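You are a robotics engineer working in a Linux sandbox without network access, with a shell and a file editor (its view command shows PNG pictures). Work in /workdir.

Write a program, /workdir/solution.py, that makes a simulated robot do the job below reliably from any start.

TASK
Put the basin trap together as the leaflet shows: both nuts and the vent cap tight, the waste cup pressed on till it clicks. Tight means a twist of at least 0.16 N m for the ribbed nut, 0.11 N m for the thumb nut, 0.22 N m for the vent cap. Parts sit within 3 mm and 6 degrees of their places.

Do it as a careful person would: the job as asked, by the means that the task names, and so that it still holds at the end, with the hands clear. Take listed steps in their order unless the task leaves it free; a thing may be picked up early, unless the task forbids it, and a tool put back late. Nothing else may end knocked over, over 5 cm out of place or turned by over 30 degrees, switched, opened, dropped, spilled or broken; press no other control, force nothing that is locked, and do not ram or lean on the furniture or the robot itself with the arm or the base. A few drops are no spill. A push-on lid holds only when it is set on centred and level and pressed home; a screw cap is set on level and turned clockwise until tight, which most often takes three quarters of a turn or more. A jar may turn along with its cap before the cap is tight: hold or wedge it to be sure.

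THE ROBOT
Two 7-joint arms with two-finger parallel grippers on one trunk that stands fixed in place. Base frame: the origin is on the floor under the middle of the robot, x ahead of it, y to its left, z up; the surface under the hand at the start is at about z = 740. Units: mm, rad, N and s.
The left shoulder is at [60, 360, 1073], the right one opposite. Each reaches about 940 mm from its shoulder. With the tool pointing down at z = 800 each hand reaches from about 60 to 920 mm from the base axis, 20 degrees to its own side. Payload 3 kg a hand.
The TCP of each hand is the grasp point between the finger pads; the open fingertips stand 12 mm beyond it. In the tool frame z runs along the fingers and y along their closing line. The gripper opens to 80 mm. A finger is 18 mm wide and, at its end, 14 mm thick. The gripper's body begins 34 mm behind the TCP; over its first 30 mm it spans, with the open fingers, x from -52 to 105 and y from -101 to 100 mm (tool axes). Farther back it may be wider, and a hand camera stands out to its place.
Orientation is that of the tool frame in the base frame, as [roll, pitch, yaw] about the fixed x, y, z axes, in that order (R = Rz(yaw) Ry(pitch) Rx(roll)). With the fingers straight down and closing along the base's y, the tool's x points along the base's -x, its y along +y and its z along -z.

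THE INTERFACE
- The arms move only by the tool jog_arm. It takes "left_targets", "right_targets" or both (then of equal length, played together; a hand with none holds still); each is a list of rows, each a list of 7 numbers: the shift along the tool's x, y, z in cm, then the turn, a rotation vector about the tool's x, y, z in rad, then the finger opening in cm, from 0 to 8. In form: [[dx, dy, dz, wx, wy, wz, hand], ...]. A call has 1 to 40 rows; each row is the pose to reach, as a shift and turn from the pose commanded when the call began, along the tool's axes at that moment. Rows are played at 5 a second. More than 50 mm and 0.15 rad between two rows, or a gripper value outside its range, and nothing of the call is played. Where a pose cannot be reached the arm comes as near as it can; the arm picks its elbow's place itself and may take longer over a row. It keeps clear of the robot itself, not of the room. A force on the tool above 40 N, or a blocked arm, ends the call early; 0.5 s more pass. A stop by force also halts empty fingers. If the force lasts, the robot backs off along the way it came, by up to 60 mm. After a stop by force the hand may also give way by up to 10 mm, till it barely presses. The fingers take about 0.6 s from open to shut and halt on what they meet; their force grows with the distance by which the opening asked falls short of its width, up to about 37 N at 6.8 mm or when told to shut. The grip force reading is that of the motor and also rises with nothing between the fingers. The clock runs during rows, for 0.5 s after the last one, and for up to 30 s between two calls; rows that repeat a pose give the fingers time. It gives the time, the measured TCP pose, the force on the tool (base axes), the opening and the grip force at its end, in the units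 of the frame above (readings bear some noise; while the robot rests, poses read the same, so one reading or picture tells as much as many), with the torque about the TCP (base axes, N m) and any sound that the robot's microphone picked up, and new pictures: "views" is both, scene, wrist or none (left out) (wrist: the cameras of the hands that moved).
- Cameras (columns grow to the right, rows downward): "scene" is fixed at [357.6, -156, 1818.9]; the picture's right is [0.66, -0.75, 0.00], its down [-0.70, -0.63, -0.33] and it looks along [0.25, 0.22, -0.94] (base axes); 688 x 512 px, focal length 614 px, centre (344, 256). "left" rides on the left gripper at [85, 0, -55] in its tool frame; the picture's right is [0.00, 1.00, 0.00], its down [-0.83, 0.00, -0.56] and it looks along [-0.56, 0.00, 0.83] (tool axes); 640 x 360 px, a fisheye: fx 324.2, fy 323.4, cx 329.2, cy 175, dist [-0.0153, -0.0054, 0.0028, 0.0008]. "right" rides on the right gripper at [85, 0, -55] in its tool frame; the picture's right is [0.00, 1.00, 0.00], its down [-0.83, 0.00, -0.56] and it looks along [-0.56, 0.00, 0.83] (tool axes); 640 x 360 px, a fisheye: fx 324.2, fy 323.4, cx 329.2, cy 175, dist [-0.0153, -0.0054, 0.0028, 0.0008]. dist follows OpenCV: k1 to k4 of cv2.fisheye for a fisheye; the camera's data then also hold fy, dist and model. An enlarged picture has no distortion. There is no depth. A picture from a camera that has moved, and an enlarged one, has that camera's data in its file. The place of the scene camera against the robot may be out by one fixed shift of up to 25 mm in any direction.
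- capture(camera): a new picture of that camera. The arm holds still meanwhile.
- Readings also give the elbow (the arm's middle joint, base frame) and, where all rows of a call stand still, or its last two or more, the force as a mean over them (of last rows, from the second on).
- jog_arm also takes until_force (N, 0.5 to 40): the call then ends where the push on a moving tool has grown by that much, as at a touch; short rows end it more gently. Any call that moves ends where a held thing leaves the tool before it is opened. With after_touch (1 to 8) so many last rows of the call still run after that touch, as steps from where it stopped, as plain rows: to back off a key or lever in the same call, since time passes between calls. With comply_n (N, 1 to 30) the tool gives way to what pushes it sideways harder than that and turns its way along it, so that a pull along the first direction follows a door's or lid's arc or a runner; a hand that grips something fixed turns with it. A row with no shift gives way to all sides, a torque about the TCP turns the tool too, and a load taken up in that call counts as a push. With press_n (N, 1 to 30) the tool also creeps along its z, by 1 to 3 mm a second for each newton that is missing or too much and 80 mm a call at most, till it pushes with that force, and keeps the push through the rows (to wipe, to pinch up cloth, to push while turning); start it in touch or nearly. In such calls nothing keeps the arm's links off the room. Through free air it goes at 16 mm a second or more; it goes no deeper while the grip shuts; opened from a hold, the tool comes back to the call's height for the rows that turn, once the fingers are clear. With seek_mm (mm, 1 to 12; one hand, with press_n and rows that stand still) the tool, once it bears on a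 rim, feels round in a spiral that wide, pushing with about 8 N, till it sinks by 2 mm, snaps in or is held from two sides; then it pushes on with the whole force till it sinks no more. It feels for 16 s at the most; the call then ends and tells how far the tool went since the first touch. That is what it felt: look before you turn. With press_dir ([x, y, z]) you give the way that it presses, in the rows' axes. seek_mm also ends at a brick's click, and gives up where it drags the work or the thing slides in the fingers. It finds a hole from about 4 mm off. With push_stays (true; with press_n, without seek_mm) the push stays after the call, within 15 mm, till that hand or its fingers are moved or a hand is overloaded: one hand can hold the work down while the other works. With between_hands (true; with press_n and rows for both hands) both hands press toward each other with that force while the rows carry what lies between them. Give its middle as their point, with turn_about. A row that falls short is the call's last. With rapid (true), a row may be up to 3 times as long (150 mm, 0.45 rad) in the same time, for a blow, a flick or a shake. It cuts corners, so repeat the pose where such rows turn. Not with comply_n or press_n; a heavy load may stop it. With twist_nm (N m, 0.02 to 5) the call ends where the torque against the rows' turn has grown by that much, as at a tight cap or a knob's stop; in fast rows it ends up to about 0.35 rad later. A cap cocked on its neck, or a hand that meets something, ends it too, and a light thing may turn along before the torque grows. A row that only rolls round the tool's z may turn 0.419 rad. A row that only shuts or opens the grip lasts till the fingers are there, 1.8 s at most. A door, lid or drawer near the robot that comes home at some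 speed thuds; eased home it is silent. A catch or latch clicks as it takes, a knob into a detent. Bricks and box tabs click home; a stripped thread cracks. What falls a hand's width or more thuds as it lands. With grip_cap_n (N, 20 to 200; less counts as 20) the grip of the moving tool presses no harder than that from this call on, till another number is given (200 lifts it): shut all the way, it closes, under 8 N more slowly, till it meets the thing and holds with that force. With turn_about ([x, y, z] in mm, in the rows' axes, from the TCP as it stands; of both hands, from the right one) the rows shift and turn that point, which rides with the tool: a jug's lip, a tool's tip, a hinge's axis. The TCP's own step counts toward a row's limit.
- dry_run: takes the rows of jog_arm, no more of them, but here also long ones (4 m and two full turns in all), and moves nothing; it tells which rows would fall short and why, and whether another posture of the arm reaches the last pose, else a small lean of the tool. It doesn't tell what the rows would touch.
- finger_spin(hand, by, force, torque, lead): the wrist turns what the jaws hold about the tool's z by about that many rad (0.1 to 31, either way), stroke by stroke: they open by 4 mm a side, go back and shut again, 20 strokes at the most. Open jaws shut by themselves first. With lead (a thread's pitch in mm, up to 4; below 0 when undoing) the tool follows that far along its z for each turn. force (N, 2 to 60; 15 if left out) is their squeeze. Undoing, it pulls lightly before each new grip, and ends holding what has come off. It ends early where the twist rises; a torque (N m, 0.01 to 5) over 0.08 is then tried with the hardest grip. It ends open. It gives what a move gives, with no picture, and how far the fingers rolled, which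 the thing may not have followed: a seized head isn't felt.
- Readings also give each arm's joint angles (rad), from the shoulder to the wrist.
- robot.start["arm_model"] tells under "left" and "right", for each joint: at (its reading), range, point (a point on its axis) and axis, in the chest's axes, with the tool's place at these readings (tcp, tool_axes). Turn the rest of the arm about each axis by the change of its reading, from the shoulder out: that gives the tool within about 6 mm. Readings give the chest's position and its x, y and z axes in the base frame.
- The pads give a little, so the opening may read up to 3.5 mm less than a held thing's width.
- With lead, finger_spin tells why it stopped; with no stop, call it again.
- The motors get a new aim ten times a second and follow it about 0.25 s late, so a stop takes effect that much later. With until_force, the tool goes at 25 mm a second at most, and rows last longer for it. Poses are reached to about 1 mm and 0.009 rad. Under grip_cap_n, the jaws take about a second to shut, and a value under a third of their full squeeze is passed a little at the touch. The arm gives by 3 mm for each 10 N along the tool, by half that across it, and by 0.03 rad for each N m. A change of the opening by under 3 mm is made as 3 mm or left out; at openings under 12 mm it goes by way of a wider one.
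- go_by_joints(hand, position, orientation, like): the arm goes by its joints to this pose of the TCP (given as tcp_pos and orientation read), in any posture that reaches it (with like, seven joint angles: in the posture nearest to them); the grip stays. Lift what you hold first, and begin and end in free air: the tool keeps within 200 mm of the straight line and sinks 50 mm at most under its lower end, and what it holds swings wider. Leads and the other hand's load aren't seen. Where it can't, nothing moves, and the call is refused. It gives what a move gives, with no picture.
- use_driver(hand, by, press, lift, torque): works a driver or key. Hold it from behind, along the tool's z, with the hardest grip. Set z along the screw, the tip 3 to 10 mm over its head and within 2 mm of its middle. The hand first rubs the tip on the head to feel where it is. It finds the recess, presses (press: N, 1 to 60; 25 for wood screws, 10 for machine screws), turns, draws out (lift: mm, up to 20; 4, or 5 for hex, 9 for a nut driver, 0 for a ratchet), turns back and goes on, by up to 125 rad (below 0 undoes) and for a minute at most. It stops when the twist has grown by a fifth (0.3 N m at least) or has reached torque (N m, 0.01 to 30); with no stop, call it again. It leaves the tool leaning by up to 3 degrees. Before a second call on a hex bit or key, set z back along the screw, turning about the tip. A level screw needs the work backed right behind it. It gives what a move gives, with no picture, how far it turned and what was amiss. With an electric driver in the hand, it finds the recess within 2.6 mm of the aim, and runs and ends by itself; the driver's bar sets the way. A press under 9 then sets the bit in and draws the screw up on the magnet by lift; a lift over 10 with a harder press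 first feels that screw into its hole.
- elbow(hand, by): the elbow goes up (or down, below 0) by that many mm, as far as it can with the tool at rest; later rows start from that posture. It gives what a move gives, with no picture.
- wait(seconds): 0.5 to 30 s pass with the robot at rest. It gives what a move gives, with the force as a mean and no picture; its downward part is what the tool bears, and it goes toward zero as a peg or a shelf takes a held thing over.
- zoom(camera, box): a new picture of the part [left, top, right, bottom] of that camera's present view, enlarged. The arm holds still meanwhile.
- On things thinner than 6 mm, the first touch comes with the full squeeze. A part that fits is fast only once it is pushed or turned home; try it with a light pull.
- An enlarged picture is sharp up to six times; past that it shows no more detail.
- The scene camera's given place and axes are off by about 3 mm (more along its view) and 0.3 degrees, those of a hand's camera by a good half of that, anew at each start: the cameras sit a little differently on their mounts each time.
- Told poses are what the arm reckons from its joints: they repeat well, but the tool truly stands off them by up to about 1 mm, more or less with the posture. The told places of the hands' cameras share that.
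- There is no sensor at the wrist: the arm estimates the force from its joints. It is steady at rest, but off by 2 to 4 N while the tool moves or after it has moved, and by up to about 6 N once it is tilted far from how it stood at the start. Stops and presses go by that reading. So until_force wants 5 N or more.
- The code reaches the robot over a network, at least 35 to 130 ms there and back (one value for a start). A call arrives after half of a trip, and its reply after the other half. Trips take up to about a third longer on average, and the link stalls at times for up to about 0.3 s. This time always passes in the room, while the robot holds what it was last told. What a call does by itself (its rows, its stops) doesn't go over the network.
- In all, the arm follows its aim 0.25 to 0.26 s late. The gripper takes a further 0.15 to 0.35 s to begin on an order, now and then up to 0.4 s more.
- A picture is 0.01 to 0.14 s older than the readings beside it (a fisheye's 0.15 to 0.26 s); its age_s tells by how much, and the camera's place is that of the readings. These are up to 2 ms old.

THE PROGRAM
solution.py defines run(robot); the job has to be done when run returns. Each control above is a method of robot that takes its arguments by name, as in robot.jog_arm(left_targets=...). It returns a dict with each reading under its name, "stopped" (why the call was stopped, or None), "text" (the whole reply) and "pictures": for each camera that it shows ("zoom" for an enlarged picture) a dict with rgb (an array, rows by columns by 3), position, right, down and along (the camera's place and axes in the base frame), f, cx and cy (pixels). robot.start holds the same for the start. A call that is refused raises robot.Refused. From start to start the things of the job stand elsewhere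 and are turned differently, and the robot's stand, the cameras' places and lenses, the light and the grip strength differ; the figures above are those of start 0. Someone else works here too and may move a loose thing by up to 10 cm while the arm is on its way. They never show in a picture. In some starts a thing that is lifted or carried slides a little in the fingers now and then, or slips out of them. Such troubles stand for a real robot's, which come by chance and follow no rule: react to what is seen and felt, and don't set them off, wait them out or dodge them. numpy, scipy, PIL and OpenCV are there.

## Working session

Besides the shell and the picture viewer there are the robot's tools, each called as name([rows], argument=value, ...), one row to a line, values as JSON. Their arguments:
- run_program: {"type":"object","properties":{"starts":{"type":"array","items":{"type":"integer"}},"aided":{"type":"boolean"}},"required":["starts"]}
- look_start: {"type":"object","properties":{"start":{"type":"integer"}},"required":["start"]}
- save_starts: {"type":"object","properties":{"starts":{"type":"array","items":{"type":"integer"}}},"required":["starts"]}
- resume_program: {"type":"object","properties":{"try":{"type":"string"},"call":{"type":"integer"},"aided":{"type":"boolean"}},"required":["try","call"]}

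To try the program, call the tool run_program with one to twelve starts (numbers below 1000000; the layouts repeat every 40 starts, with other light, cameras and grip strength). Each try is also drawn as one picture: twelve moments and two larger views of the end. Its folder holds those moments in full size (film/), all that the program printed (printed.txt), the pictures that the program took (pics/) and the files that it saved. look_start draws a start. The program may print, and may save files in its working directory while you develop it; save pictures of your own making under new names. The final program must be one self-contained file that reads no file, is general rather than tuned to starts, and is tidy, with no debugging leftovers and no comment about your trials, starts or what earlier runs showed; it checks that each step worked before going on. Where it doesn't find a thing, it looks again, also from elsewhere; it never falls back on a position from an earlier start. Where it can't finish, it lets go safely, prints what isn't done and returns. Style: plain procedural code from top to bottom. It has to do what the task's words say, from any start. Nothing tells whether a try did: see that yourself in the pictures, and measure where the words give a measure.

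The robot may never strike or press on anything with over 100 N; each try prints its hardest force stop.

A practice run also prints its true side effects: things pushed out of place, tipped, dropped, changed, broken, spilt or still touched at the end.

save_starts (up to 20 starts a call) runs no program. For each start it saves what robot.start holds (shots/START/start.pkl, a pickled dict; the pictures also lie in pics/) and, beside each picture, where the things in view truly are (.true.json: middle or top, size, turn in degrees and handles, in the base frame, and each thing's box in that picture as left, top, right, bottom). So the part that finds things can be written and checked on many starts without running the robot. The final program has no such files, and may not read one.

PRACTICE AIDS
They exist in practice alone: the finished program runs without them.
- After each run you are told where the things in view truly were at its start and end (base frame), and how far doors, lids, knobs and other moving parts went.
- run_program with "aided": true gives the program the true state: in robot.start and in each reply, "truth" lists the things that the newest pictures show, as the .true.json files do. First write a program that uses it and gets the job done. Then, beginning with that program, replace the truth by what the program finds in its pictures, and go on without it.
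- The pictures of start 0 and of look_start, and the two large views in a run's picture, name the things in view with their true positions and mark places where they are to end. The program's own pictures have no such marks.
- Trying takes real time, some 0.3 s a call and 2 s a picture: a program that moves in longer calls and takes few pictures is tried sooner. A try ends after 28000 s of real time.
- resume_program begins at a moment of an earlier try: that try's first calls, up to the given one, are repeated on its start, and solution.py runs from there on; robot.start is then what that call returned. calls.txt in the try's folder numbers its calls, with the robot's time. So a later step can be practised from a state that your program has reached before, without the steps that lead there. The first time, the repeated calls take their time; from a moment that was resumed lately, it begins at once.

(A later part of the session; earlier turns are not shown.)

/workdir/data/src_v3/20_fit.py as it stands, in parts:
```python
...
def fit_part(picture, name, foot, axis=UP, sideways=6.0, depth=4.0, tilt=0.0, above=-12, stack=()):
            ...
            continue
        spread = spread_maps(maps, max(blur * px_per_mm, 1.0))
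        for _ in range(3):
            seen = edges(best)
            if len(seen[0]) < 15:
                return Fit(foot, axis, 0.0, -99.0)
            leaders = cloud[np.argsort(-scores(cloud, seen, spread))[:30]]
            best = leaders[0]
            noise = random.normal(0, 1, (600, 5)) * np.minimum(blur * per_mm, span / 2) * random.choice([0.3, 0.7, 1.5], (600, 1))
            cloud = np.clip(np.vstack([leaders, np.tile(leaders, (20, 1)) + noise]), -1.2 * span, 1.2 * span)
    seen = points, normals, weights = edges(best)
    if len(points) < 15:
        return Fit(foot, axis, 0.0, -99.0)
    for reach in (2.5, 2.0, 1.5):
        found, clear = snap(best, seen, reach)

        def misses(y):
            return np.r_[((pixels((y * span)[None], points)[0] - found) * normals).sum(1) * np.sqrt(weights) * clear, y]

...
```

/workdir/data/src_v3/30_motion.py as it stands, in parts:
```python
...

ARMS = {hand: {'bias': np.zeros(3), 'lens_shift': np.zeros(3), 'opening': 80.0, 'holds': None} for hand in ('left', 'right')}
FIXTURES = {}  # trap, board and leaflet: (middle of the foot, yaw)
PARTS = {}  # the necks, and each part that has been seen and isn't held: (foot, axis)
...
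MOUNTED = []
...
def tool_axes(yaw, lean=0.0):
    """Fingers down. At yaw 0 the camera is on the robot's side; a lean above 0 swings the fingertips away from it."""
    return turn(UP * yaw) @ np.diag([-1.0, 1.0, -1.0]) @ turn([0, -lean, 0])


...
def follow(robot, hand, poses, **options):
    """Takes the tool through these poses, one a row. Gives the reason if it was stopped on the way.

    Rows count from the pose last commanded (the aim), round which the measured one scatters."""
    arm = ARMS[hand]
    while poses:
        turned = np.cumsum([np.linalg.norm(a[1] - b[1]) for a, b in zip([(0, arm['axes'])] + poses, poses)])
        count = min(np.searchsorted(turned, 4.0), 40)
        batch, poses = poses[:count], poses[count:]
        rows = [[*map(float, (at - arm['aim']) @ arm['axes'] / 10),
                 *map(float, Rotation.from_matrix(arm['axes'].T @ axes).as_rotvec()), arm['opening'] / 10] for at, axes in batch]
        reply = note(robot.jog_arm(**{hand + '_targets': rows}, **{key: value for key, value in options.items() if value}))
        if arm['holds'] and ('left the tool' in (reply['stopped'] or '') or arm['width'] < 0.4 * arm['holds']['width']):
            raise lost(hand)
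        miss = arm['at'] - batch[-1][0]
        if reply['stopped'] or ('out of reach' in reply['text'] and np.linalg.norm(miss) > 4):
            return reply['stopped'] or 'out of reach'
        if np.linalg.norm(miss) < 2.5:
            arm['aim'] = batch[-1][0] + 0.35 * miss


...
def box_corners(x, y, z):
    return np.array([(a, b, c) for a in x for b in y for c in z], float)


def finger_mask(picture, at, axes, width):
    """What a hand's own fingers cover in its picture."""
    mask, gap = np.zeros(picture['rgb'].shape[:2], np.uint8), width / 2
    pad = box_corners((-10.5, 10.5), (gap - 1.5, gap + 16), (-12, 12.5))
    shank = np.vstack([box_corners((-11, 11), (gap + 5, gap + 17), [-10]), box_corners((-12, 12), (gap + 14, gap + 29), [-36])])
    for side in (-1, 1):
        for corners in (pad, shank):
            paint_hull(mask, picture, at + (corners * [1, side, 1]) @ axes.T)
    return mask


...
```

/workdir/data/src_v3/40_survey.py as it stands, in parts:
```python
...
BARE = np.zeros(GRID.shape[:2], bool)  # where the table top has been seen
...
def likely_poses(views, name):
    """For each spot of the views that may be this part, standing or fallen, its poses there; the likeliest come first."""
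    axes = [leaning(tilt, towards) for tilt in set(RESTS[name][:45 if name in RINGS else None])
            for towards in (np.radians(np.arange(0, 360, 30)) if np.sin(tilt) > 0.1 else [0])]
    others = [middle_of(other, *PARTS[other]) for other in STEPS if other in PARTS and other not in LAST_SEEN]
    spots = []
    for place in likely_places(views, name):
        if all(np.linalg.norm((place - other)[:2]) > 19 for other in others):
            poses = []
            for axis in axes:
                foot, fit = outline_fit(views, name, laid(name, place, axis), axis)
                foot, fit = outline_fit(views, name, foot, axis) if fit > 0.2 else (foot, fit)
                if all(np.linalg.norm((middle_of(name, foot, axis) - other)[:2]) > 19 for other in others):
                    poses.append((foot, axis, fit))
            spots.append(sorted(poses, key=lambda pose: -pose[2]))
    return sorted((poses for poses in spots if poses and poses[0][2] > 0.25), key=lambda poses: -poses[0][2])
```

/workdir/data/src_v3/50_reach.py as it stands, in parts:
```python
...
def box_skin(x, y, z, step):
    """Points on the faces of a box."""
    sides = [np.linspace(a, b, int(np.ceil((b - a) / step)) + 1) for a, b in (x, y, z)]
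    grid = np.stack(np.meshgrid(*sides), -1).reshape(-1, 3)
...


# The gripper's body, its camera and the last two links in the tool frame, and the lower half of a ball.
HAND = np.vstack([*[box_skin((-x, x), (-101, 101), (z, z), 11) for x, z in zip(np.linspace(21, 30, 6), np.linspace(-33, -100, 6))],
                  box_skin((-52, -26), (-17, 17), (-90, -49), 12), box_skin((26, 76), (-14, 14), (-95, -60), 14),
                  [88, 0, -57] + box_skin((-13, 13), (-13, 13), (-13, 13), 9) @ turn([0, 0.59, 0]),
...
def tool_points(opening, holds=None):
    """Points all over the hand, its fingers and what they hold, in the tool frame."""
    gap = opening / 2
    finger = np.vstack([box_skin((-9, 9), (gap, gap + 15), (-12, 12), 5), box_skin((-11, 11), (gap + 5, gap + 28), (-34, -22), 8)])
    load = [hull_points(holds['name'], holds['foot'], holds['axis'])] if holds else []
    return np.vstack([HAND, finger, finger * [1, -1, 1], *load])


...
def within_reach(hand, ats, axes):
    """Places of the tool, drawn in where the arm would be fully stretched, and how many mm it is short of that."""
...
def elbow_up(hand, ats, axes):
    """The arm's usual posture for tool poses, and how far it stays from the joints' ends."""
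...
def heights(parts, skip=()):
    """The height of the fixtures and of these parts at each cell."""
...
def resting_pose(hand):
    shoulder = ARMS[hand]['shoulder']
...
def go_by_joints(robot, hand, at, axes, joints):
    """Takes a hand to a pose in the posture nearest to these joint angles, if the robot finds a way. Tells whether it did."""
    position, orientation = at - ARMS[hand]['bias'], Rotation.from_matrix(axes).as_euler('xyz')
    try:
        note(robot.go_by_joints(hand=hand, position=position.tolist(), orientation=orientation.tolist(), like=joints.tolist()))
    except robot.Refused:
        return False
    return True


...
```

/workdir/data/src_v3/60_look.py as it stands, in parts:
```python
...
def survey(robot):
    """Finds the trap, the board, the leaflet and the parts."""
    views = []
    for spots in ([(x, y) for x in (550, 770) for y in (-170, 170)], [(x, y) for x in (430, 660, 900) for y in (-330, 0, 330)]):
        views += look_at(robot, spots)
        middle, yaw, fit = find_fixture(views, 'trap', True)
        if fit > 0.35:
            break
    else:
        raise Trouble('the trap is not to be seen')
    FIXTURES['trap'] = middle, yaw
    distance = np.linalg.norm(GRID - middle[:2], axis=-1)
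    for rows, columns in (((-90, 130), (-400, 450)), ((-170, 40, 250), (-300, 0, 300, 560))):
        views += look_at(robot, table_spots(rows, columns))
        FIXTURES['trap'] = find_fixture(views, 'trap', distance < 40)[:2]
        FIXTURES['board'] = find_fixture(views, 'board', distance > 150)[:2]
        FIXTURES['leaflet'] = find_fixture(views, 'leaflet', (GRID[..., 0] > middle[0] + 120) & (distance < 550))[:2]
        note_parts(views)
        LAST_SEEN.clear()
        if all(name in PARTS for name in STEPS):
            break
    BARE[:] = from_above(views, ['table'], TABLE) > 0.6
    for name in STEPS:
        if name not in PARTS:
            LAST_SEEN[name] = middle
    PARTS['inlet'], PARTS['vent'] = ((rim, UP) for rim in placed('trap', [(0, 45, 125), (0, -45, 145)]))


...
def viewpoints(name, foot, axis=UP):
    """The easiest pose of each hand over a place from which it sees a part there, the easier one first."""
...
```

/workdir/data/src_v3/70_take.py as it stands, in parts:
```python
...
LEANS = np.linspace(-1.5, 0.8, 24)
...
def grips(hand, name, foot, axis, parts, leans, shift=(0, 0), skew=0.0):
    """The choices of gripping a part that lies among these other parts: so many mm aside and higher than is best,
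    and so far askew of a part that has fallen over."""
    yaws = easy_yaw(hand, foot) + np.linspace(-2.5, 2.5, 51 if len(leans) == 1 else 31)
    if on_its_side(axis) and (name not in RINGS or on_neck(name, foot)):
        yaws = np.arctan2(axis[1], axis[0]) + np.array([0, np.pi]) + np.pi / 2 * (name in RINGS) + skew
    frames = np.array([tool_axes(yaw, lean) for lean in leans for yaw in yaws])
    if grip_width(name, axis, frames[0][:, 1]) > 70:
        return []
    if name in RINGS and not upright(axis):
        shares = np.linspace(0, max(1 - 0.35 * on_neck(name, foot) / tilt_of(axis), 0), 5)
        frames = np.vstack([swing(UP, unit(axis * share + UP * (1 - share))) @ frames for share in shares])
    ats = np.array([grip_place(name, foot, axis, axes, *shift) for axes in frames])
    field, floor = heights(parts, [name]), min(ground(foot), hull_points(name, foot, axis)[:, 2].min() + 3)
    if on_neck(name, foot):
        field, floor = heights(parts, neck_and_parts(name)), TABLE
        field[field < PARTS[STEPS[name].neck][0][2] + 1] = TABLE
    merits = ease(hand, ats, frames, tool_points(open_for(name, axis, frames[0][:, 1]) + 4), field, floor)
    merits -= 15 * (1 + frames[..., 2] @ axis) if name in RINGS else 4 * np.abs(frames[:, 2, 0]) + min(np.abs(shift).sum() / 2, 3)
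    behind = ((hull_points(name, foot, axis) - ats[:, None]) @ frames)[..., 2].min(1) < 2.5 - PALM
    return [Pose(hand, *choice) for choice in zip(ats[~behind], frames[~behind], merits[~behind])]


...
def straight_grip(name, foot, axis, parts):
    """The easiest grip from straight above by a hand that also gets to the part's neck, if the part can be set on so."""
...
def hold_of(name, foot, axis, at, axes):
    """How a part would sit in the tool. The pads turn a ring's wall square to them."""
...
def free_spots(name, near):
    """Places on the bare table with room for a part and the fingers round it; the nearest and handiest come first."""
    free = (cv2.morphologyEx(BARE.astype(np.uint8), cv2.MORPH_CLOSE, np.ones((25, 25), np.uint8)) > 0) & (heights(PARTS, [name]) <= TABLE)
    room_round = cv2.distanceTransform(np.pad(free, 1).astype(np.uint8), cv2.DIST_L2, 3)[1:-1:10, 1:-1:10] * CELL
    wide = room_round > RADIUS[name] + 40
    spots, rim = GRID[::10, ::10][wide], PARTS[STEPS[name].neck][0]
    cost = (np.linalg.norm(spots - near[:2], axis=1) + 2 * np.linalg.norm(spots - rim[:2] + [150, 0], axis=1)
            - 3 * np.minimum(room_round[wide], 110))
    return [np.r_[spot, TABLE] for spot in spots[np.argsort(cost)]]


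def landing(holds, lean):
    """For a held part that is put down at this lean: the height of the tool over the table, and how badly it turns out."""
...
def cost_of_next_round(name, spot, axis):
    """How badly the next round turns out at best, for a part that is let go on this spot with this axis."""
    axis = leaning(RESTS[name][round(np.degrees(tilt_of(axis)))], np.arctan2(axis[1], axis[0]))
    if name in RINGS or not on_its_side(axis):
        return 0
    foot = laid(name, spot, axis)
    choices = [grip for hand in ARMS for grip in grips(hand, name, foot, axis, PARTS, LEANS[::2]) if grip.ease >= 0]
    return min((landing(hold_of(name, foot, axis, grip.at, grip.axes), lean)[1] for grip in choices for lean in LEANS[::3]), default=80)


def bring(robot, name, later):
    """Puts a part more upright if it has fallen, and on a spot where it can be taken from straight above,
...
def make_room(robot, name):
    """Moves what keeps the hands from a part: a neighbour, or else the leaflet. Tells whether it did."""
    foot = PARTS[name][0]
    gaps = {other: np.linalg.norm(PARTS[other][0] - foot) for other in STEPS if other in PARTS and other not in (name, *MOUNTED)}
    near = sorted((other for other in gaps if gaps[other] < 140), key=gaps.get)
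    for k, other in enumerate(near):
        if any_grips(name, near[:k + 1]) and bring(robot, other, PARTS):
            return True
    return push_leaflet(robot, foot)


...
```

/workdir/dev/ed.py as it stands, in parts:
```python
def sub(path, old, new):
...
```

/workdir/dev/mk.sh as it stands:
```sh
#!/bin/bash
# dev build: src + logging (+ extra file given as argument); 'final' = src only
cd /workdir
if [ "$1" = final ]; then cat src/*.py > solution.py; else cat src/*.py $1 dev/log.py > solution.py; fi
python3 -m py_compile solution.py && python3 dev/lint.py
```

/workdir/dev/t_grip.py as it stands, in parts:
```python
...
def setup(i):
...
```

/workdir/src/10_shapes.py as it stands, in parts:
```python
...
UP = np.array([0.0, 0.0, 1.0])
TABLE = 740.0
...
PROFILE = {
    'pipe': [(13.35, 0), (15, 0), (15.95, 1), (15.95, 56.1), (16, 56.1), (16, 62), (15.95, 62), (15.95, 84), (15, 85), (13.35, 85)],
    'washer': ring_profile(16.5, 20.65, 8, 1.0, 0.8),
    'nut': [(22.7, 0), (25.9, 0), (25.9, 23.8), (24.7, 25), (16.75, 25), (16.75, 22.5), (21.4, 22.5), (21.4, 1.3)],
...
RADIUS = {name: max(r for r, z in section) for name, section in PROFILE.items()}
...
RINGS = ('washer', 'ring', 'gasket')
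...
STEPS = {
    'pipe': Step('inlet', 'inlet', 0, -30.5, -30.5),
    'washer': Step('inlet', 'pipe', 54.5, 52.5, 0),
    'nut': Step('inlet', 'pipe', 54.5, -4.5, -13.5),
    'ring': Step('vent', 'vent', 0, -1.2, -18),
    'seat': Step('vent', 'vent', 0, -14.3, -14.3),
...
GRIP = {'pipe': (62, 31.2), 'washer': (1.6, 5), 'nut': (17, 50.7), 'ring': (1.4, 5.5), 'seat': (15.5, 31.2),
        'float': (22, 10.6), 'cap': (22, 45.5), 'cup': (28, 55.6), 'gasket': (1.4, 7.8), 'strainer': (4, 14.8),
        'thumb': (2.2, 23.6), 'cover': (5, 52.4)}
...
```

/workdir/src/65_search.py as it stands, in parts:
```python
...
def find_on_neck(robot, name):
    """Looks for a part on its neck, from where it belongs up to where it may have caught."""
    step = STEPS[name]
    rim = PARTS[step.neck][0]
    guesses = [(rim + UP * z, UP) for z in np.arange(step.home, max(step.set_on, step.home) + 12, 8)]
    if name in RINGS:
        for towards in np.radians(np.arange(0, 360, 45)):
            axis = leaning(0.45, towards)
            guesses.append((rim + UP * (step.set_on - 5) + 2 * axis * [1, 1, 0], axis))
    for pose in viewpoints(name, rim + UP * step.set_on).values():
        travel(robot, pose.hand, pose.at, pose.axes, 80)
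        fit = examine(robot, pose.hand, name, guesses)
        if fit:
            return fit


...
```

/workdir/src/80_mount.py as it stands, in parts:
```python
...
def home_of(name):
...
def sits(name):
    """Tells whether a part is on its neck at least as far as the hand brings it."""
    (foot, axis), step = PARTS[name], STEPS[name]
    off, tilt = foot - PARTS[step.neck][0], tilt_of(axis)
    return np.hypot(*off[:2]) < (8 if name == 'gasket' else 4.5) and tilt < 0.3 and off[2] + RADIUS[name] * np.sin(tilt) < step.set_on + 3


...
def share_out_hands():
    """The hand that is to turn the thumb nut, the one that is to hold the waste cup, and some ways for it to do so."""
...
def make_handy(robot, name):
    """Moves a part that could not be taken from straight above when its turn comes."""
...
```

```bash
cd /workdir; python3 - <<'EOF'
import sys; sys.path.insert(0,'dev')
from ed import *
sub('10',"(15.95, 62), (15.95, 84), (15, 85), (13.35, 85)],","(15.95, 62), (15.95, 84),\n             (15, 85), (13.35, 85)],")
sub('20',"""            noise = random.normal(0, 1, (600, 5)) * np.minimum(blur * per_mm, span / 2) * random.choice([0.3, 0.7, 1.5], (600, 1))
""","""            noise = random.normal(0, 1, (600, 5)) * np.minimum(blur * per_mm, span / 2)
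            noise *= random.choice([0.3, 0.7, 1.5], (600, 1))
""")
sub('30',"'holds': None} for hand in ('left', 'right')}","'holds': None}\n        for hand in ('left', 'right')}")
sub('30',"arm['opening'] / 10] for at, axes in batch]","arm['opening'] / 10]\n                for at, axes in batch]")
sub('30',"[-10]), box_corners((-12, 12), (gap + 14","[-10]),\n                       box_corners((-12, 12), (gap + 14")
sub('50',"(z, z), 11) for x, z in zip(","(z, z), 11)\n                    for x, z in zip(")
sub('50',"(-12, 12), 5), box_skin((-11, 11), (gap + 5","(-12, 12), 5),\n                        box_skin((-11, 11), (gap + 5")
sub('50','''"""Takes a hand to a pose in the posture nearest to these joint angles, if the robot finds a way. Tells whether it did."""
    position, orientation = at - ARMS[hand]['bias'], Rotation.from_matrix(axes).as_euler('xyz')
''','''"""Takes a hand to a pose in the posture nearest to these joint angles. Tells whether the robot found a way."""
    position, orientation = (at - ARMS[hand]['bias']).tolist(), Rotation.from_matrix(axes).as_euler('xyz').tolist()
''')
sub('50',"position=position.tolist(), orientation=orientation.tolist(), ","position=position, orientation=orientation, ")
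sub('60',"for y in (-170, 170)], [(x, y) for x in (430","for y in (-170, 170)],\n                  [(x, y) for x in (430")
sub('70',"""    merits -= 15 * (1 + frames[..., 2] @ axis) if name in RINGS else 4 * np.abs(frames[:, 2, 0]) + min(np.abs(shift).sum() / 2, 3)
""","""    if name in RINGS:
        merits -= 15 * (1 + frames[..., 2] @ axis)
    else:
        merits -= 4 * np.abs(frames[:, 2, 0]) + min(np.abs(shift).sum() / 2, 3)
""")
sub('70',"""    free = (cv2.morphologyEx(BARE.astype(np.uint8), cv2.MORPH_CLOSE, np.ones((25, 25), np.uint8)) > 0) & (heights(PARTS, [name]) <= TABLE)
""","""    table = cv2.morphologyEx(BARE.astype(np.uint8), cv2.MORPH_CLOSE, np.ones((25, 25), np.uint8)) > 0
    free = table & (heights(PARTS, [name]) <= TABLE)
""")
sub('70',"""    return min((landing(hold_of(name, foot, axis, grip.at, grip.axes), lean)[1] for grip in choices for lean in LEANS[::3]), default=80)
""","""    holds = [hold_of(name, foot, axis, grip.at, grip.axes) for grip in choices]
    return min((landing(hold, lean)[1] for hold in holds for lean in LEANS[::3]), default=80)
""")
sub('70',"for other in STEPS if other in PARTS and other not in (name, *MOUNTED)}","for other in STEPS\n            if other in PARTS and other not in (name, *MOUNTED)}")
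sub('80',"""    return np.hypot(*off[:2]) < (8 if name == 'gasket' else 4.5) and tilt < 0.3 and off[2] + RADIUS[name] * np.sin(tilt) < step.set_on + 3
""","""    centred = np.hypot(*off[:2]) < (8 if name == 'gasket' else 4.5)
    return centred and tilt < 0.3 and off[2] + RADIUS[name] * np.sin(tilt) < step.set_on + 3
""")
EOF
dev/mk.sh
cat > dev/t_shift.py <<'EOF'
import sys; sys.path.insert(0,'dev')
from t_grip import *
rng=np.random.default_rng(int(sys.argv[1]))
for rep in range(int(sys.argv[2])):
    i=int(rng.integers(20)); setup(i); t0=time.time()
    for _ in range(50):
        d=np.r_[rng.choice([-100,-50,0,50,100],2),0.]; m=FIXTURES['trap'][0]+d
        ok=all(max(within_reach(h,PARTS[n][0]+d+UP*(GRIP[n][0]+12),tool_axes(0))[1] for h in ARMS)>-15 for n in STEPS)
        if d.any() and 480<m[0]<800 and -240<m[1]<130 and ok: break
    else: continue
    for n in PARTS: PARTS[n]=PARTS[n][0]+d,UP
    for n in FIXTURES: FIXTURES[n]=FIXTURES[n][0]+d,FIXTURES[n][1]
    BARE[:]=cv2.warpAffine(BARE.astype(np.uint8),np.float32([[1,0,d[1]/3],[0,1,d[0]/3]]),BARE.shape[::-1])>0
    print(i,d[:2],m[:2],end=': ')
    for cur in STEPS: make_handy(None,cur)
    for cur in STEPS:
        for _ in range(3):
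            g=straight_grip(cur,*PARTS[cur],PARTS)
            if g: break
            if not (bring(None,cur,PARTS) or make_room(None,cur)): print('[%s NO WAY %s]'%(cur,PARTS[cur][0]),end=' '); break
        if cur=='thumb':
            for h in ARMS: ARMS[h]['joints']=elbow_up(h,*[x[None] for x in resting_pose(h)])[0][0]
            try: a,b,w=share_out_hands(); print('(holder %s %d)'%(b,len(w)),end=' ')
            except Trouble: print('(NO HOLDER)',end=' ')
        PARTS[cur]=home_of(cur),UP
        if not viewpoints(cur,home_of(cur)): print('[NO VIEW]',end=' ')
    print('%.0fs'%(time.time()-t0),flush=True)
EOF
nohup python3 dev/t_shift.py 1 100 > data/shift1.txt 2>&1 &
sleep 100; cat data/shift1.txt
```

```text
unused: []
longest line 124
9 [ 0. 50.] [540.  22.]: [bring seat right lean 0.50 -> [ 420. -100.  740.] tilt 0.00] (holder left 6) 8s
19 [-100. -100.] [539.  22.]: (holder left 6) 6s
16 [100. -50.] [691.  21.]: (holder left 6) 5s
6 [-50. 100.] [589. 123.]: [bring cap right lean 0.70 -> [450. 110. 740.] tilt 0.00] (holder left 6) 9s
5 [   0. -100.] [591.  19.]: (holder left 6) 6s
0 [ 0. 50.] [690. 121.]: [bring float left lean 0.60 -> [510.  50. 740.] tilt 0.00] [bring thumb left lean -0.00 -> [570. 200. 740.] tilt 0.00] (holder right 4) 12s
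2 [ -50. -100.] [ 487. -128.]: [bring seat right lean -0.10 -> [ 330. -190.  740.] tilt 0.00] [bring float right lean 0.60 -> [ 360. -280.  740.] tilt 0.00] (holder left 6) 11s
9 [-50.   0.] [490. -28.]: [bring seat right lean 0.50 -> [ 360. -160.  740.] tilt 0.00] (holder left 6) 8s
18 [-100.  -50.] [686.  21.]: (holder left 6) 6s
19 [ -50. -100.] [589.  22.]: (holder left 6) 7s
8 [-100.   50.] [590.  22.]: (holder left 6) 7s
```

run_program(starts=[124,126,128,129,131,132,134,135,136,139,161,178], aided=true)

```text
start 124: the program ran to its end; ended at 1097 s after 352 calls; force stops 0; side effects: none; picture: runs/043_start124/film.png
truly, at the start (base frame, mm): inlet pipe middle [706.0, 130.0, 782.0], turned -123.0 degrees; blue washer middle [740.0, 212.0, 761.0], turned -70.0 degrees; red ring middle [659.0, 438.0, 759.0], turned -70.0 degrees; valve seat middle [611.0, -194.0, 752.0], turned 180.0 degrees; valve float middle [558.0, -59.0, 756.0], turned 3.0 degrees; black gasket middle [714.0, 286.0, 760.0], turned -70.0 degrees; strainer middle [685.0, 366.0, 762.0], turned -70.0 degrees; drain cover middle [748.0, -412.0, 751.0], turned 162.0 degrees; ribbed nut middle [491.0, -75.0, 753.0], turned 37.0 degrees; vent cap middle [684.0, -222.0, 761.0], turned 8.0 degrees; waste cup middle [503.0, 132.0, 774.0], turned -60.0 degrees; thumb nut middle [612.0, -482.0, 746.0], turned -58.0 degrees; ribbed board middle [700.0, 323.0, 748.0], turned -70.0 degrees
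truly, at the end (base frame, mm): inlet pipe middle [690.0, 15.0, 877.0], turned -180.0 degrees; blue washer middle [690.0, 15.0, 869.0], turned -74.0 degrees; red ring middle [690.0, -74.0, 870.0], turned -66.0 degrees; valve seat middle [690.0, -75.0, 883.0], turned 72.0 degrees; valve float middle [690.0, -75.0, 891.0], turned 31.0 degrees; black gasket middle [691.0, 15.0, 943.0], turned -94.0 degrees; strainer middle [690.0, 15.0, 951.0], turned -101.0 degrees; drain cover middle [690.0, 13.0, 969.0], turned -162.0 degrees; ribbed nut middle [690.0, 15.0, 864.0], turned 47.0 degrees; vent cap middle [690.0, -75.0, 894.0], turned 29.0 degrees; waste cup middle [690.0, 15.0, 934.0], turned -61.0 degrees
Trouble: the blue washer is not where it should be.
Trouble: the blue washer is not where it should be.
The trap is put together.

start 126: the program ran to its end; ended at 1060 s after 349 calls; force stops 0; side effects: none; picture: runs/043_start126/film.png
truly, at the start (base frame, mm): inlet pipe middle [502.0, 172.0, 782.0], turned 30.0 degrees; blue washer middle [709.0, 171.0, 761.0], turned -99.0 degrees; red ring middle [748.0, 408.0, 759.0], turned -99.0 degrees; valve seat middle [793.0, -298.0, 752.0], turned 85.0 degrees; valve float middle [593.0, -209.0, 756.0], turned 88.0 degrees; black gasket middle [722.0, 248.0, 760.0], turned -99.0 degrees; strainer middle [735.0, 332.0, 762.0], turned -99.0 degrees; drain cover middle [779.0, -95.0, 751.0], turned -153.0 degrees; ribbed nut middle [574.0, 251.0, 753.0], turned 46.0 degrees; vent cap middle [609.0, -138.0, 761.0], turned 1.0 degrees; waste cup middle [593.0, 446.0, 774.0], turned -40.0 degrees; thumb nut middle [461.0, -71.0, 746.0], turned -75.0 degrees; ribbed board middle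 [728.0, 288.0, 748.0], turned -99.0 degrees
truly, at the end (base frame, mm): inlet pipe middle [640.0, 65.0, 877.0], turned 65.0 degrees; blue washer middle [640.0, 65.0, 869.0], turned -110.0 degrees; red ring middle [640.0, -25.0, 870.0], turned -138.0 degrees; valve seat middle [640.0, -25.0, 883.0], turned 110.0 degrees; valve float middle [640.0, -26.0, 891.0], turned 102.0 degrees; black gasket middle [640.0, 65.0, 943.0], turned -119.0 degrees; strainer middle [641.0, 65.0, 951.0], turned -124.0 degrees; drain cover middle [640.0, 65.0, 969.0], turned -95.0 degrees; ribbed nut middle [640.0, 65.0, 864.0], turned 34.0 degrees; vent cap middle [640.0, -25.0, 893.0], turned -80.0 degrees; waste cup middle [640.0, 65.0, 934.0], turned -77.0 degrees; thumb nut middle [640.0, 65.0, 963.0], turned -80.0 degrees
Trouble: the drain cover is not where it should be.
The trap is put together.

start 128: the program ran to its end; ended at 1080 s after 359 calls; force stops 0; side effects: none; picture: runs/043_start128/film.png
truly, at the start (base frame, mm): inlet pipe middle [588.0, 406.0, 782.0], turned 39.0 degrees; blue washer middle [716.0, 156.0, 761.0], turned -108.0 degrees; red ring middle [791.0, 384.0, 759.0], turned -108.0 degrees; valve seat middle [826.0, -232.0, 752.0], turned -39.0 degrees; valve float middle [836.0, -119.0, 756.0], turned 28.0 degrees; black gasket middle [740.0, 230.0, 760.0], turned -108.0 degrees; strainer middle [767.0, 311.0, 762.0], turned -108.0 degrees; drain cover middle [666.0, -409.0, 751.0], turned 4.0 degrees; ribbed nut middle [620.0, 167.0, 753.0], turned 85.0 degrees; vent cap middle [645.0, -269.0, 761.0], turned -11.0 degrees; waste cup middle [851.0, 483.0, 774.0], turned 48.0 degrees; thumb nut middle [612.0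, -175.0, 746.0], turned 123.0 degrees; ribbed board middle [753.0, 268.0, 748.0], turned -108.0 degrees
truly, at the end (base frame, mm): inlet pipe middle [690.0, 15.0, 877.0], turned 3.0 degrees; blue washer middle [690.0, 15.0, 869.0], turned -118.0 degrees; red ring middle [690.0, -75.0, 870.0], turned -135.0 degrees; valve seat middle [690.0, -76.0, 883.0], turned -13.0 degrees; valve float middle [690.0, -76.0, 891.0], turned 70.0 degrees; black gasket middle [689.0, 16.0, 943.0], turned -133.0 degrees; strainer middle [689.0, 15.0, 951.0], turned -134.0 degrees; drain cover middle [689.0, 14.0, 969.0], turned 40.0 degrees; ribbed nut middle [690.0, 15.0, 864.0], turned 74.0 degrees; vent cap middle [690.0, -75.0, 893.0], turned 3.0 degrees; waste cup middle [690.0, 15.0, 934.0], turned -19.0 degrees; thumb nut middle [690.0, 15.0, 963.0], turned 102.0 degrees
Trouble: the valve seat is not where it should be.
The trap is put together.

start 129: the program ran to its end; ended at 1089 s after 357 calls; force stops 0; side effects: none; picture: runs/043_start129/film.png
truly, at the start (base frame, mm): inlet pipe middle [671.0, -2.0, 782.0], turned -32.0 degrees; blue washer middle [583.0, 202.0, 761.0], turned -78.0 degrees; red ring middle [534.0, 436.0, 759.0], turned -78.0 degrees; valve seat middle [532.0, -196.0, 752.0], turned -150.0 degrees; valve float middle [402.0, -266.0, 756.0], turned -1.0 degrees; black gasket middle [567.0, 278.0, 760.0], turned -78.0 degrees; strainer middle [550.0, 361.0, 762.0], turned -78.0 degrees; drain cover middle [366.0, -85.0, 751.0], turned 127.0 degrees; ribbed nut middle [770.0, 145.0, 753.0], turned 158.0 degrees; vent cap middle [447.0, -402.0, 761.0], turned -129.0 degrees; waste cup middle [400.0, 152.0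, 774.0], turned 175.0 degrees; thumb nut middle [588.0, -215.0, 746.0], turned -39.0 degrees; ribbed board middle [559.0, 317.0, 748.0], turned -78.0 degrees; leaflet middle [841.0, -123.0, 873.0], turned -88.0 degrees
truly, at the end (base frame, mm): inlet pipe middle [540.0, 15.0, 877.0], turned -69.0 degrees; blue washer middle [540.0, 15.0, 869.0], turned -105.0 degrees; red ring middle [540.0, -75.0, 870.0], turned -131.0 degrees; valve float middle [540.0, -74.0, 891.0], turned 17.0 degrees; black gasket middle [540.0, 16.0, 943.0], turned -108.0 degrees; strainer middle [540.0, 16.0, 951.0], turned -115.0 degrees; drain cover middle [539.0, 15.0, 969.0], turned 147.0 degrees; ribbed nut middle [540.0, 15.0, 864.0], turned 129.0 degrees; vent cap middle [540.0, -75.0, 893.0], turned -94.0 degrees; waste cup middle [540.0, 15.0, 934.0], turned 169.0 degrees; thumb nut middle [540.0, 15.0, 963.0], turned -62.0 degrees; ribbed board middle [559.0, 317.0, 748.0], turned -78.0 degrees
Trouble: the black gasket is not where it should be.
The trap is put together.

start 131: the program ran to its end; ended at 1045 s after 343 calls; force stops 0; side effects: none; picture: runs/043_start131/film.png
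truly, at the start (base frame, mm): inlet pipe middle [477.0, 97.0, 782.0], turned 162.0 degrees; blue washer middle [642.0, 287.0, 761.0], turned -81.0 degrees; red ring middle [605.0, 525.0, 759.0], turned -81.0 degrees; valve seat middle [586.0, -154.0, 752.0], turned -58.0 degrees; valve float middle [475.0, -352.0, 756.0], turned -26.0 degrees; black gasket middle [630.0, 364.0, 760.0], turned -81.0 degrees; strainer middle [617.0, 448.0, 762.0], turned -81.0 degrees; drain cover middle [420.0, -106.0, 751.0], turned -7.0 degrees; ribbed nut middle [817.0, 461.0, 753.0], turned 84.0 degrees; vent cap middle [538.0, -76.0, 761.0], turned -173.0 degrees; waste cup middle [469.0, 467.0, 774.0], turned -5.0 degrees; thumb nut middle [526.0, -230.0, 746.0], turned 77.0 degrees; ribbed board middle [624.0, 404.0, 748.0], turned -81.0 degrees; leaflet middle [837.0, -59.0, 873.0], turned -92.0 degrees
truly, at the end (base frame, mm): inlet pipe middle [590.0, 115.0, 877.0], turned 84.0 degrees; blue washer middle [591.0, 115.0, 869.0], turned -109.0 degrees; red ring middle [591.0, 25.0, 870.0], turned -129.0 degrees; black gasket middle [590.0, 115.0, 943.0], turned -129.0 degrees; strainer middle [591.0, 115.0, 951.0], turned -147.0 degrees; drain cover middle [590.0, 116.0, 969.0], turned 20.0 degrees; ribbed nut middle [590.0, 115.0, 864.0], turned 51.0 degrees; vent cap middle [590.0, 25.0, 894.0], turned -91.0 degrees; waste cup middle [590.0, 115.0, 934.0], turned -44.0 degrees; thumb nut middle [590.0, 115.0, 963.0], turned 99.0 degrees
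Trouble: the blue washer is not where it should be.
The trap is put together.

start 132: the program ran to its end; ended at 1020 s after 326 calls; force stops 0; side effects: none; picture: runs/043_start132/film.png
truly, at the start (base frame, mm): inlet pipe middle [521.0, -25.0, 782.0], turned 121.0 degrees; blue washer middle [654.0, 140.0, 761.0], turned -86.0 degrees; red ring middle [637.0, 379.0, 759.0], turned -86.0 degrees; valve seat middle [449.0, -80.0, 752.0], turned -162.0 degrees; valve float middle [729.0, -264.0, 756.0], turned -144.0 degrees; black gasket middle [648.0, 217.0, 760.0], turned -86.0 degrees; strainer middle [642.0, 302.0, 762.0], turned -86.0 degrees; drain cover middle [581.0, -211.0, 751.0], turned 99.0 degrees; ribbed nut middle [759.0, 428.0, 753.0], turned 140.0 degrees; vent cap middle [524.0, -392.0, 761.0], turned 99.0 degrees; waste cup middle [473.0, 147.0, 774.0], turned 28.0 degrees; thumb nut middle [731.0, -117.0, 746.0], turned 66.0 degrees; ribbed board middle [646.0, 257.0, 748.0], turned -86.0 degrees
truly, at the end (base frame, mm): inlet pipe middle [640.0, 15.0, 877.0], turned 167.0 degrees; blue washer middle [640.0, 15.0, 869.0], turned -102.0 degrees; red ring middle [641.0, -75.0, 870.0], turned -125.0 degrees; valve seat middle [640.0, -75.0, 883.0], turned -149.0 degrees; valve float middle [639.0, -76.0, 891.0], turned -120.0 degrees; black gasket middle [640.0, 15.0, 943.0], turned -106.0 degrees; strainer middle [639.0, 15.0, 951.0], turned -113.0 degrees; drain cover middle [640.0, 15.0, 969.0], turned 92.0 degrees; ribbed nut middle [640.0, 15.0, 864.0], turned 107.0 degrees; vent cap middle [640.0, -75.0, 893.0], turned 128.0 degrees; waste cup middle [640.0, 15.0, 934.0], turned 24.0 degrees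; thumb nut middle [640.0, 15.0, 963.0], turned -23.0 degrees
The trap is put together.

start 134: the program ran to its end; ended at 987 s after 319 calls; force stops 0; side effects: none; picture: runs/043_start134/film.png
truly, at the start (base frame, mm): inlet pipe middle [783.0, 16.0, 782.0], turned -119.0 degrees; blue washer middle [622.0, 153.0, 761.0], turned -91.0 degrees; red ring middle [625.0, 393.0, 759.0], turned -91.0 degrees; valve seat middle [682.0, -226.0, 752.0], turned -90.0 degrees; valve float middle [594.0, -218.0, 756.0], turned 57.0 degrees; black gasket middle [623.0, 231.0, 760.0], turned -91.0 degrees; strainer middle [624.0, 316.0, 762.0], turned -91.0 degrees; drain cover middle [524.0, -252.0, 751.0], turned -128.0 degrees; ribbed nut middle [512.0, 49.0, 753.0], turned -116.0 degrees; vent cap middle [756.0, -110.0, 761.0], turned -157.0 degrees; waste cup middle [496.0, 187.0, 774.0], turned 40.0 degrees; thumb nut middle [511.0, -136.0, 746.0], turned 25.0 degrees; ribbed board middle [623.0, 271.0, 748.0], turned -91.0 degrees
truly, at the end (base frame, mm): inlet pipe middle [641.0, 15.0, 877.0], turned -26.0 degrees; blue washer middle [641.0, 15.0, 869.0], turned -97.0 degrees; red ring middle [640.0, -74.0, 870.0], turned -128.0 degrees; valve seat middle [640.0, -74.0, 883.0], turned -162.0 degrees; valve float middle [640.0, -75.0, 891.0], turned 100.0 degrees; black gasket middle [641.0, 16.0, 943.0], turned -111.0 degrees; strainer middle [642.0, 16.0, 951.0], turned -121.0 degrees; drain cover middle [641.0, 15.0, 969.0], turned -109.0 degrees; ribbed nut middle [640.0, 15.0, 864.0], turned -119.0 degrees; vent cap middle [640.0, -75.0, 893.0], turned 124.0 degrees; waste cup middle [641.0, 15.0, 934.0], turned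 31.0 degrees; thumb nut middle [641.0, 15.0, 963.0], turned 25.0 degrees
The trap is put together.

start 135: the program ran to its end; ended at 1113 s after 362 calls; force stops 0; side effects: none; picture: runs/043_start135/film.png
truly, at the start (base frame, mm): inlet pipe middle [536.0, 406.0, 782.0], turned 146.0 degrees; blue washer middle [758.0, 216.0, 761.0], turned -110.0 degrees; red ring middle [840.0, 441.0, 759.0], turned -110.0 degrees; valve seat middle [738.0, -75.0, 752.0], turned -27.0 degrees; valve float middle [601.0, 7.0, 756.0], turned -18.0 degrees; black gasket middle [784.0, 289.0, 760.0], turned -110.0 degrees; strainer middle [814.0, 369.0, 762.0], turned -110.0 degrees; drain cover middle [590.0, -299.0, 751.0], turned -15.0 degrees; ribbed nut middle [561.0, 231.0, 753.0], turned 27.0 degrees; vent cap middle [506.0, 45.0, 761.0], turned 55.0 degrees; waste cup middle [672.0, 366.0, 774.0], turned -91.0 degrees; thumb nut middle [609.0, -103.0, 746.0], turned 124.0 degrees
truly, at the end (base frame, mm): inlet pipe middle [689.0, 115.0, 877.0], turned -161.0 degrees; blue washer middle [690.0, 115.0, 869.0], turned 163.0 degrees; red ring middle [690.0, 26.0, 870.0], turned 120.0 degrees; valve seat middle [690.0, 25.0, 883.0], turned -43.0 degrees; valve float middle [690.0, 25.0, 891.0], turned 61.0 degrees; black gasket middle [690.0, 115.0, 943.0], turned 162.0 degrees; strainer middle [689.0, 115.0, 951.0], turned -133.0 degrees; drain cover middle [690.0, 114.0, 969.0], turned 15.0 degrees; ribbed nut middle [690.0, 115.0, 864.0], turned 22.0 degrees; vent cap middle [690.0, 25.0, 894.0], turned 64.0 degrees; waste cup middle [689.0, 115.0, 934.0], turned -113.0 degrees; thumb nut middle [689.0, 115.0, 963.0], turned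 138.0 degrees
Trouble: the blue washer is not where it should be.
Trouble: the black gasket is not where it should be.
The trap is put together.

start 136: the program ran to its end; ended at 587 s after 209 calls; force stops 0; side effects: none; picture: runs/043_start136/film.png
truly, at the start (base frame, mm): inlet pipe middle [453.0, 185.0, 782.0], turned 116.0 degrees; blue washer middle [693.0, 236.0, 761.0], turned -70.0 degrees; red ring middle [609.0, 461.0, 759.0], turned -70.0 degrees; valve seat middle [398.0, -8.0, 752.0], turned 66.0 degrees; valve float middle [681.0, 121.0, 756.0], turned -127.0 degrees; black gasket middle [666.0, 309.0, 760.0], turned -70.0 degrees; strainer middle [636.0, 389.0, 762.0], turned -70.0 degrees; drain cover middle [694.0, -82.0, 751.0], turned 46.0 degrees; ribbed nut middle [646.0, 575.0, 753.0], turned 126.0 degrees; vent cap middle [415.0, -231.0, 761.0], turned -137.0 degrees; waste cup middle [474.0, 59.0, 774.0], turned -175.0 degrees; thumb nut middle [474.0, 282.0, 746.0], turned -155.0 degrees; ribbed board middle [652.0, 347.0, 748.0], turned -70.0 degrees
truly, at the end (base frame, mm): inlet pipe middle [590.0, 115.0, 877.0], turned 112.0 degrees; blue washer middle [598.0, 112.0, 915.0], turned -112.0 degrees; red ring middle [609.0, 461.0, 759.0], turned -70.0 degrees; valve seat middle [398.0, -8.0, 752.0], turned 66.0 degrees; valve float middle [681.0, 121.0, 756.0], turned -127.0 degrees; black gasket middle [666.0, 309.0, 760.0], turned -70.0 degrees; strainer middle [636.0, 389.0, 762.0], turned -70.0 degrees; drain cover middle [694.0, -82.0, 751.0], turned 46.0 degrees; ribbed nut middle [646.0, 575.0, 753.0], turned 126.0 degrees; vent cap middle [415.0, -231.0, 761.0], turned -137.0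 degrees; waste cup middle [474.0, 59.0, 774.0], turned -175.0 degrees; thumb nut middle [474.0, 282.0, 746.0], turned -155.0 degrees
Trouble: the blue washer is not where it should be.
Trouble: the blue washer slipped out of the fingers.
Trouble: the blue washer is not where it should be.
Trouble: the blue washer is not where it should be.
Trouble: the blue washer is not where it should be.
Trouble: the blue washer is not where it should be.
Trouble: the blue washer is not where it should be.
Trouble: the blue washer is not to be seen.
Not mounted: blue washer, ribbed nut, red ring, valve seat, valve float, vent cap, waste cup, black gasket, strainer, thumb nut, drain cover

start 139: the program ran to its end; ended at 988 s after 313 calls; force stops 0; side effects: none; picture: runs/043_start139/film.png
truly, at the start (base frame, mm): inlet pipe middle [469.0, 356.0, 782.0], turned -16.0 degrees; blue washer middle [690.0, 320.0, 761.0], turned -89.0 degrees; red ring middle [683.0, 560.0, 759.0], turned -89.0 degrees; valve seat middle [494.0, 134.0, 752.0], turned 4.0 degrees; valve float middle [469.0, -187.0, 756.0], turned -13.0 degrees; black gasket middle [688.0, 398.0, 760.0], turned -89.0 degrees; strainer middle [685.0, 483.0, 762.0], turned -89.0 degrees; drain cover middle [514.0, -18.0, 751.0], turned -68.0 degrees; ribbed nut middle [581.0, 417.0, 753.0], turned -151.0 degrees; vent cap middle [573.0, -280.0, 761.0], turned -92.0 degrees; waste cup middle [547.0, 270.0, 774.0], turned -6.0 degrees; thumb nut middle [679.0, -98.0, 746.0], turned -67.0 degrees; ribbed board middle [687.0, 438.0, 748.0], turned -89.0 degrees; leaflet middle [883.0, 89.0, 873.0], turned -100.0 degrees
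truly, at the end (base frame, mm): inlet pipe middle [639.0, 165.0, 877.0], turned 177.0 degrees; blue washer middle [640.0, 165.0, 869.0], turned -94.0 degrees; red ring middle [641.0, 75.0, 870.0], turned -129.0 degrees; valve seat middle [640.0, 75.0, 883.0], turned -12.0 degrees; valve float middle [640.0, 75.0, 891.0], turned 13.0 degrees; black gasket middle [639.0, 165.0, 943.0], turned -112.0 degrees; strainer middle [639.0, 165.0, 951.0], turned -118.0 degrees; drain cover middle [638.0, 165.0, 969.0], turned -12.0 degrees; ribbed nut middle [640.0, 165.0, 864.0], turned -172.0 degrees; vent cap middle [640.0, 75.0, 893.0], turned -66.0 degrees; waste cup middle [639.0, 165.0, 934.0], turned -15.0 degrees; thumb nut middle [639.0, 165.0, 963.0], turned -115.0 degrees
The trap is put together.

start 161: the program ran to its end; ended at 1059 s after 358 calls; force stops 0; side effects: none; picture: runs/043_start161/film.png
truly, at the start (base frame, mm): inlet pipe middle [417.0, 343.0, 782.0], turned 98.0 degrees; blue washer middle [631.0, 79.0, 761.0], turned -91.0 degrees; red ring middle [635.0, 319.0, 759.0], turned -91.0 degrees; valve seat middle [688.0, -69.0, 752.0], turned 99.0 degrees; valve float middle [497.0, -141.0, 756.0], turned 135.0 degrees; black gasket middle [632.0, 157.0, 760.0], turned -91.0 degrees; strainer middle [634.0, 242.0, 762.0], turned -91.0 degrees; drain cover middle [624.0, -471.0, 751.0], turned 79.0 degrees; ribbed nut middle [740.0, 191.0, 753.0], turned 164.0 degrees; vent cap middle [426.0, -264.0, 761.0], turned -51.0 degrees; waste cup middle [526.0, 279.0, 774.0], turned 92.0 degrees; thumb nut middle [472.0, -74.0, 746.0], turned 115.0 degrees; leaflet middle [877.0, -194.0, 873.0], turned -81.0 degrees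; ribbed board middle [633.0, 197.0, 748.0], turned -91.0 degrees
truly, at the end (base frame, mm): inlet pipe middle [590.0, -35.0, 877.0], turned -180.0 degrees; red ring middle [591.0, -125.0, 870.0], turned -126.0 degrees; black gasket middle [590.0, -35.0, 943.0], turned -108.0 degrees; strainer middle [591.0, -35.0, 951.0], turned -116.0 degrees; drain cover middle [589.0, -35.0, 969.0], turned 177.0 degrees; ribbed nut middle [590.0, -35.0, 864.0], turned 134.0 degrees; vent cap middle [590.0, -125.0, 893.0], turned -34.0 degrees; waste cup middle [590.0, -35.0, 934.0], turned 55.0 degrees; thumb nut middle [590.0, -35.0, 963.0], turned 141.0 degrees
Trouble: the waste cup slipped out of the fingers.
Trouble: the drain cover slipped out of the fingers.
The trap is put together.

start 178: the program ran to its end; ended at 587 s after 201 calls; force stops 1, the hardest at 40 N; side effects: none; picture: runs/043_start178/film.png
truly, at the start (base frame, mm): inlet pipe middle [671.0, 218.0, 782.0], turned 87.0 degrees; blue washer middle [799.0, 239.0, 761.0], turned -97.0 degrees; red ring middle [830.0, 477.0, 759.0], turned -97.0 degrees; valve seat middle [781.0, -330.0, 752.0], turned -177.0 degrees; valve float middle [815.0, -139.0, 756.0], turned 96.0 degrees; black gasket middle [809.0, 316.0, 760.0], turned -97.0 degrees; strainer middle [820.0, 400.0, 762.0], turned -97.0 degrees; drain cover middle [676.0, -15.0, 751.0], turned -148.0 degrees; ribbed nut middle [554.0, -3.0, 753.0], turned 164.0 degrees; vent cap middle [697.0, -207.0, 761.0], turned -58.0 degrees; waste cup middle [937.0, 240.0, 774.0], turned 176.0 degrees; thumb nut middle [621.0, 221.0, 746.0], turned 55.0 degrees
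truly, at the end (base frame, mm): inlet pipe middle [791.0, 115.0, 877.0], turned -35.0 degrees; blue washer middle [790.0, 115.0, 869.0], turned -160.0 degrees; red ring middle [790.0, 26.0, 881.0], turned -139.0 degrees; valve seat middle [631.0, -100.0, 752.0], turned -155.0 degrees; valve float middle [630.0, 81.0, 756.0], turned 127.0 degrees; black gasket middle [809.0, 316.0, 760.0], turned -97.0 degrees; strainer middle [820.0, 400.0, 762.0], turned -97.0 degrees; drain cover middle [676.0, -15.0, 751.0], turned -148.0 degrees; ribbed nut middle [790.0, 115.0, 864.0], turned -172.0 degrees; vent cap middle [631.0, -190.0, 761.0], turned -55.0 degrees; waste cup middle [689.0, 318.0, 774.0], turned 56.0 degrees; thumb nut middle [621.0, 221.0, 746.0], turned 55.0 degrees
Trouble: the red ring is not where it should be.
Trouble: no hand gets at the red ring.
Trouble: no hand gets at the red ring.
Trouble: no hand gets at the red ring.
Trouble: no hand gets at the red ring.
Trouble: no hand gets at the red ring.
Trouble: no hand gets at the red ring.
Trouble: no hand gets at the red ring.
Not mounted: red ring, valve seat, valve float, vent cap, waste cup, black gasket, strainer, thumb nut, drain cover
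```

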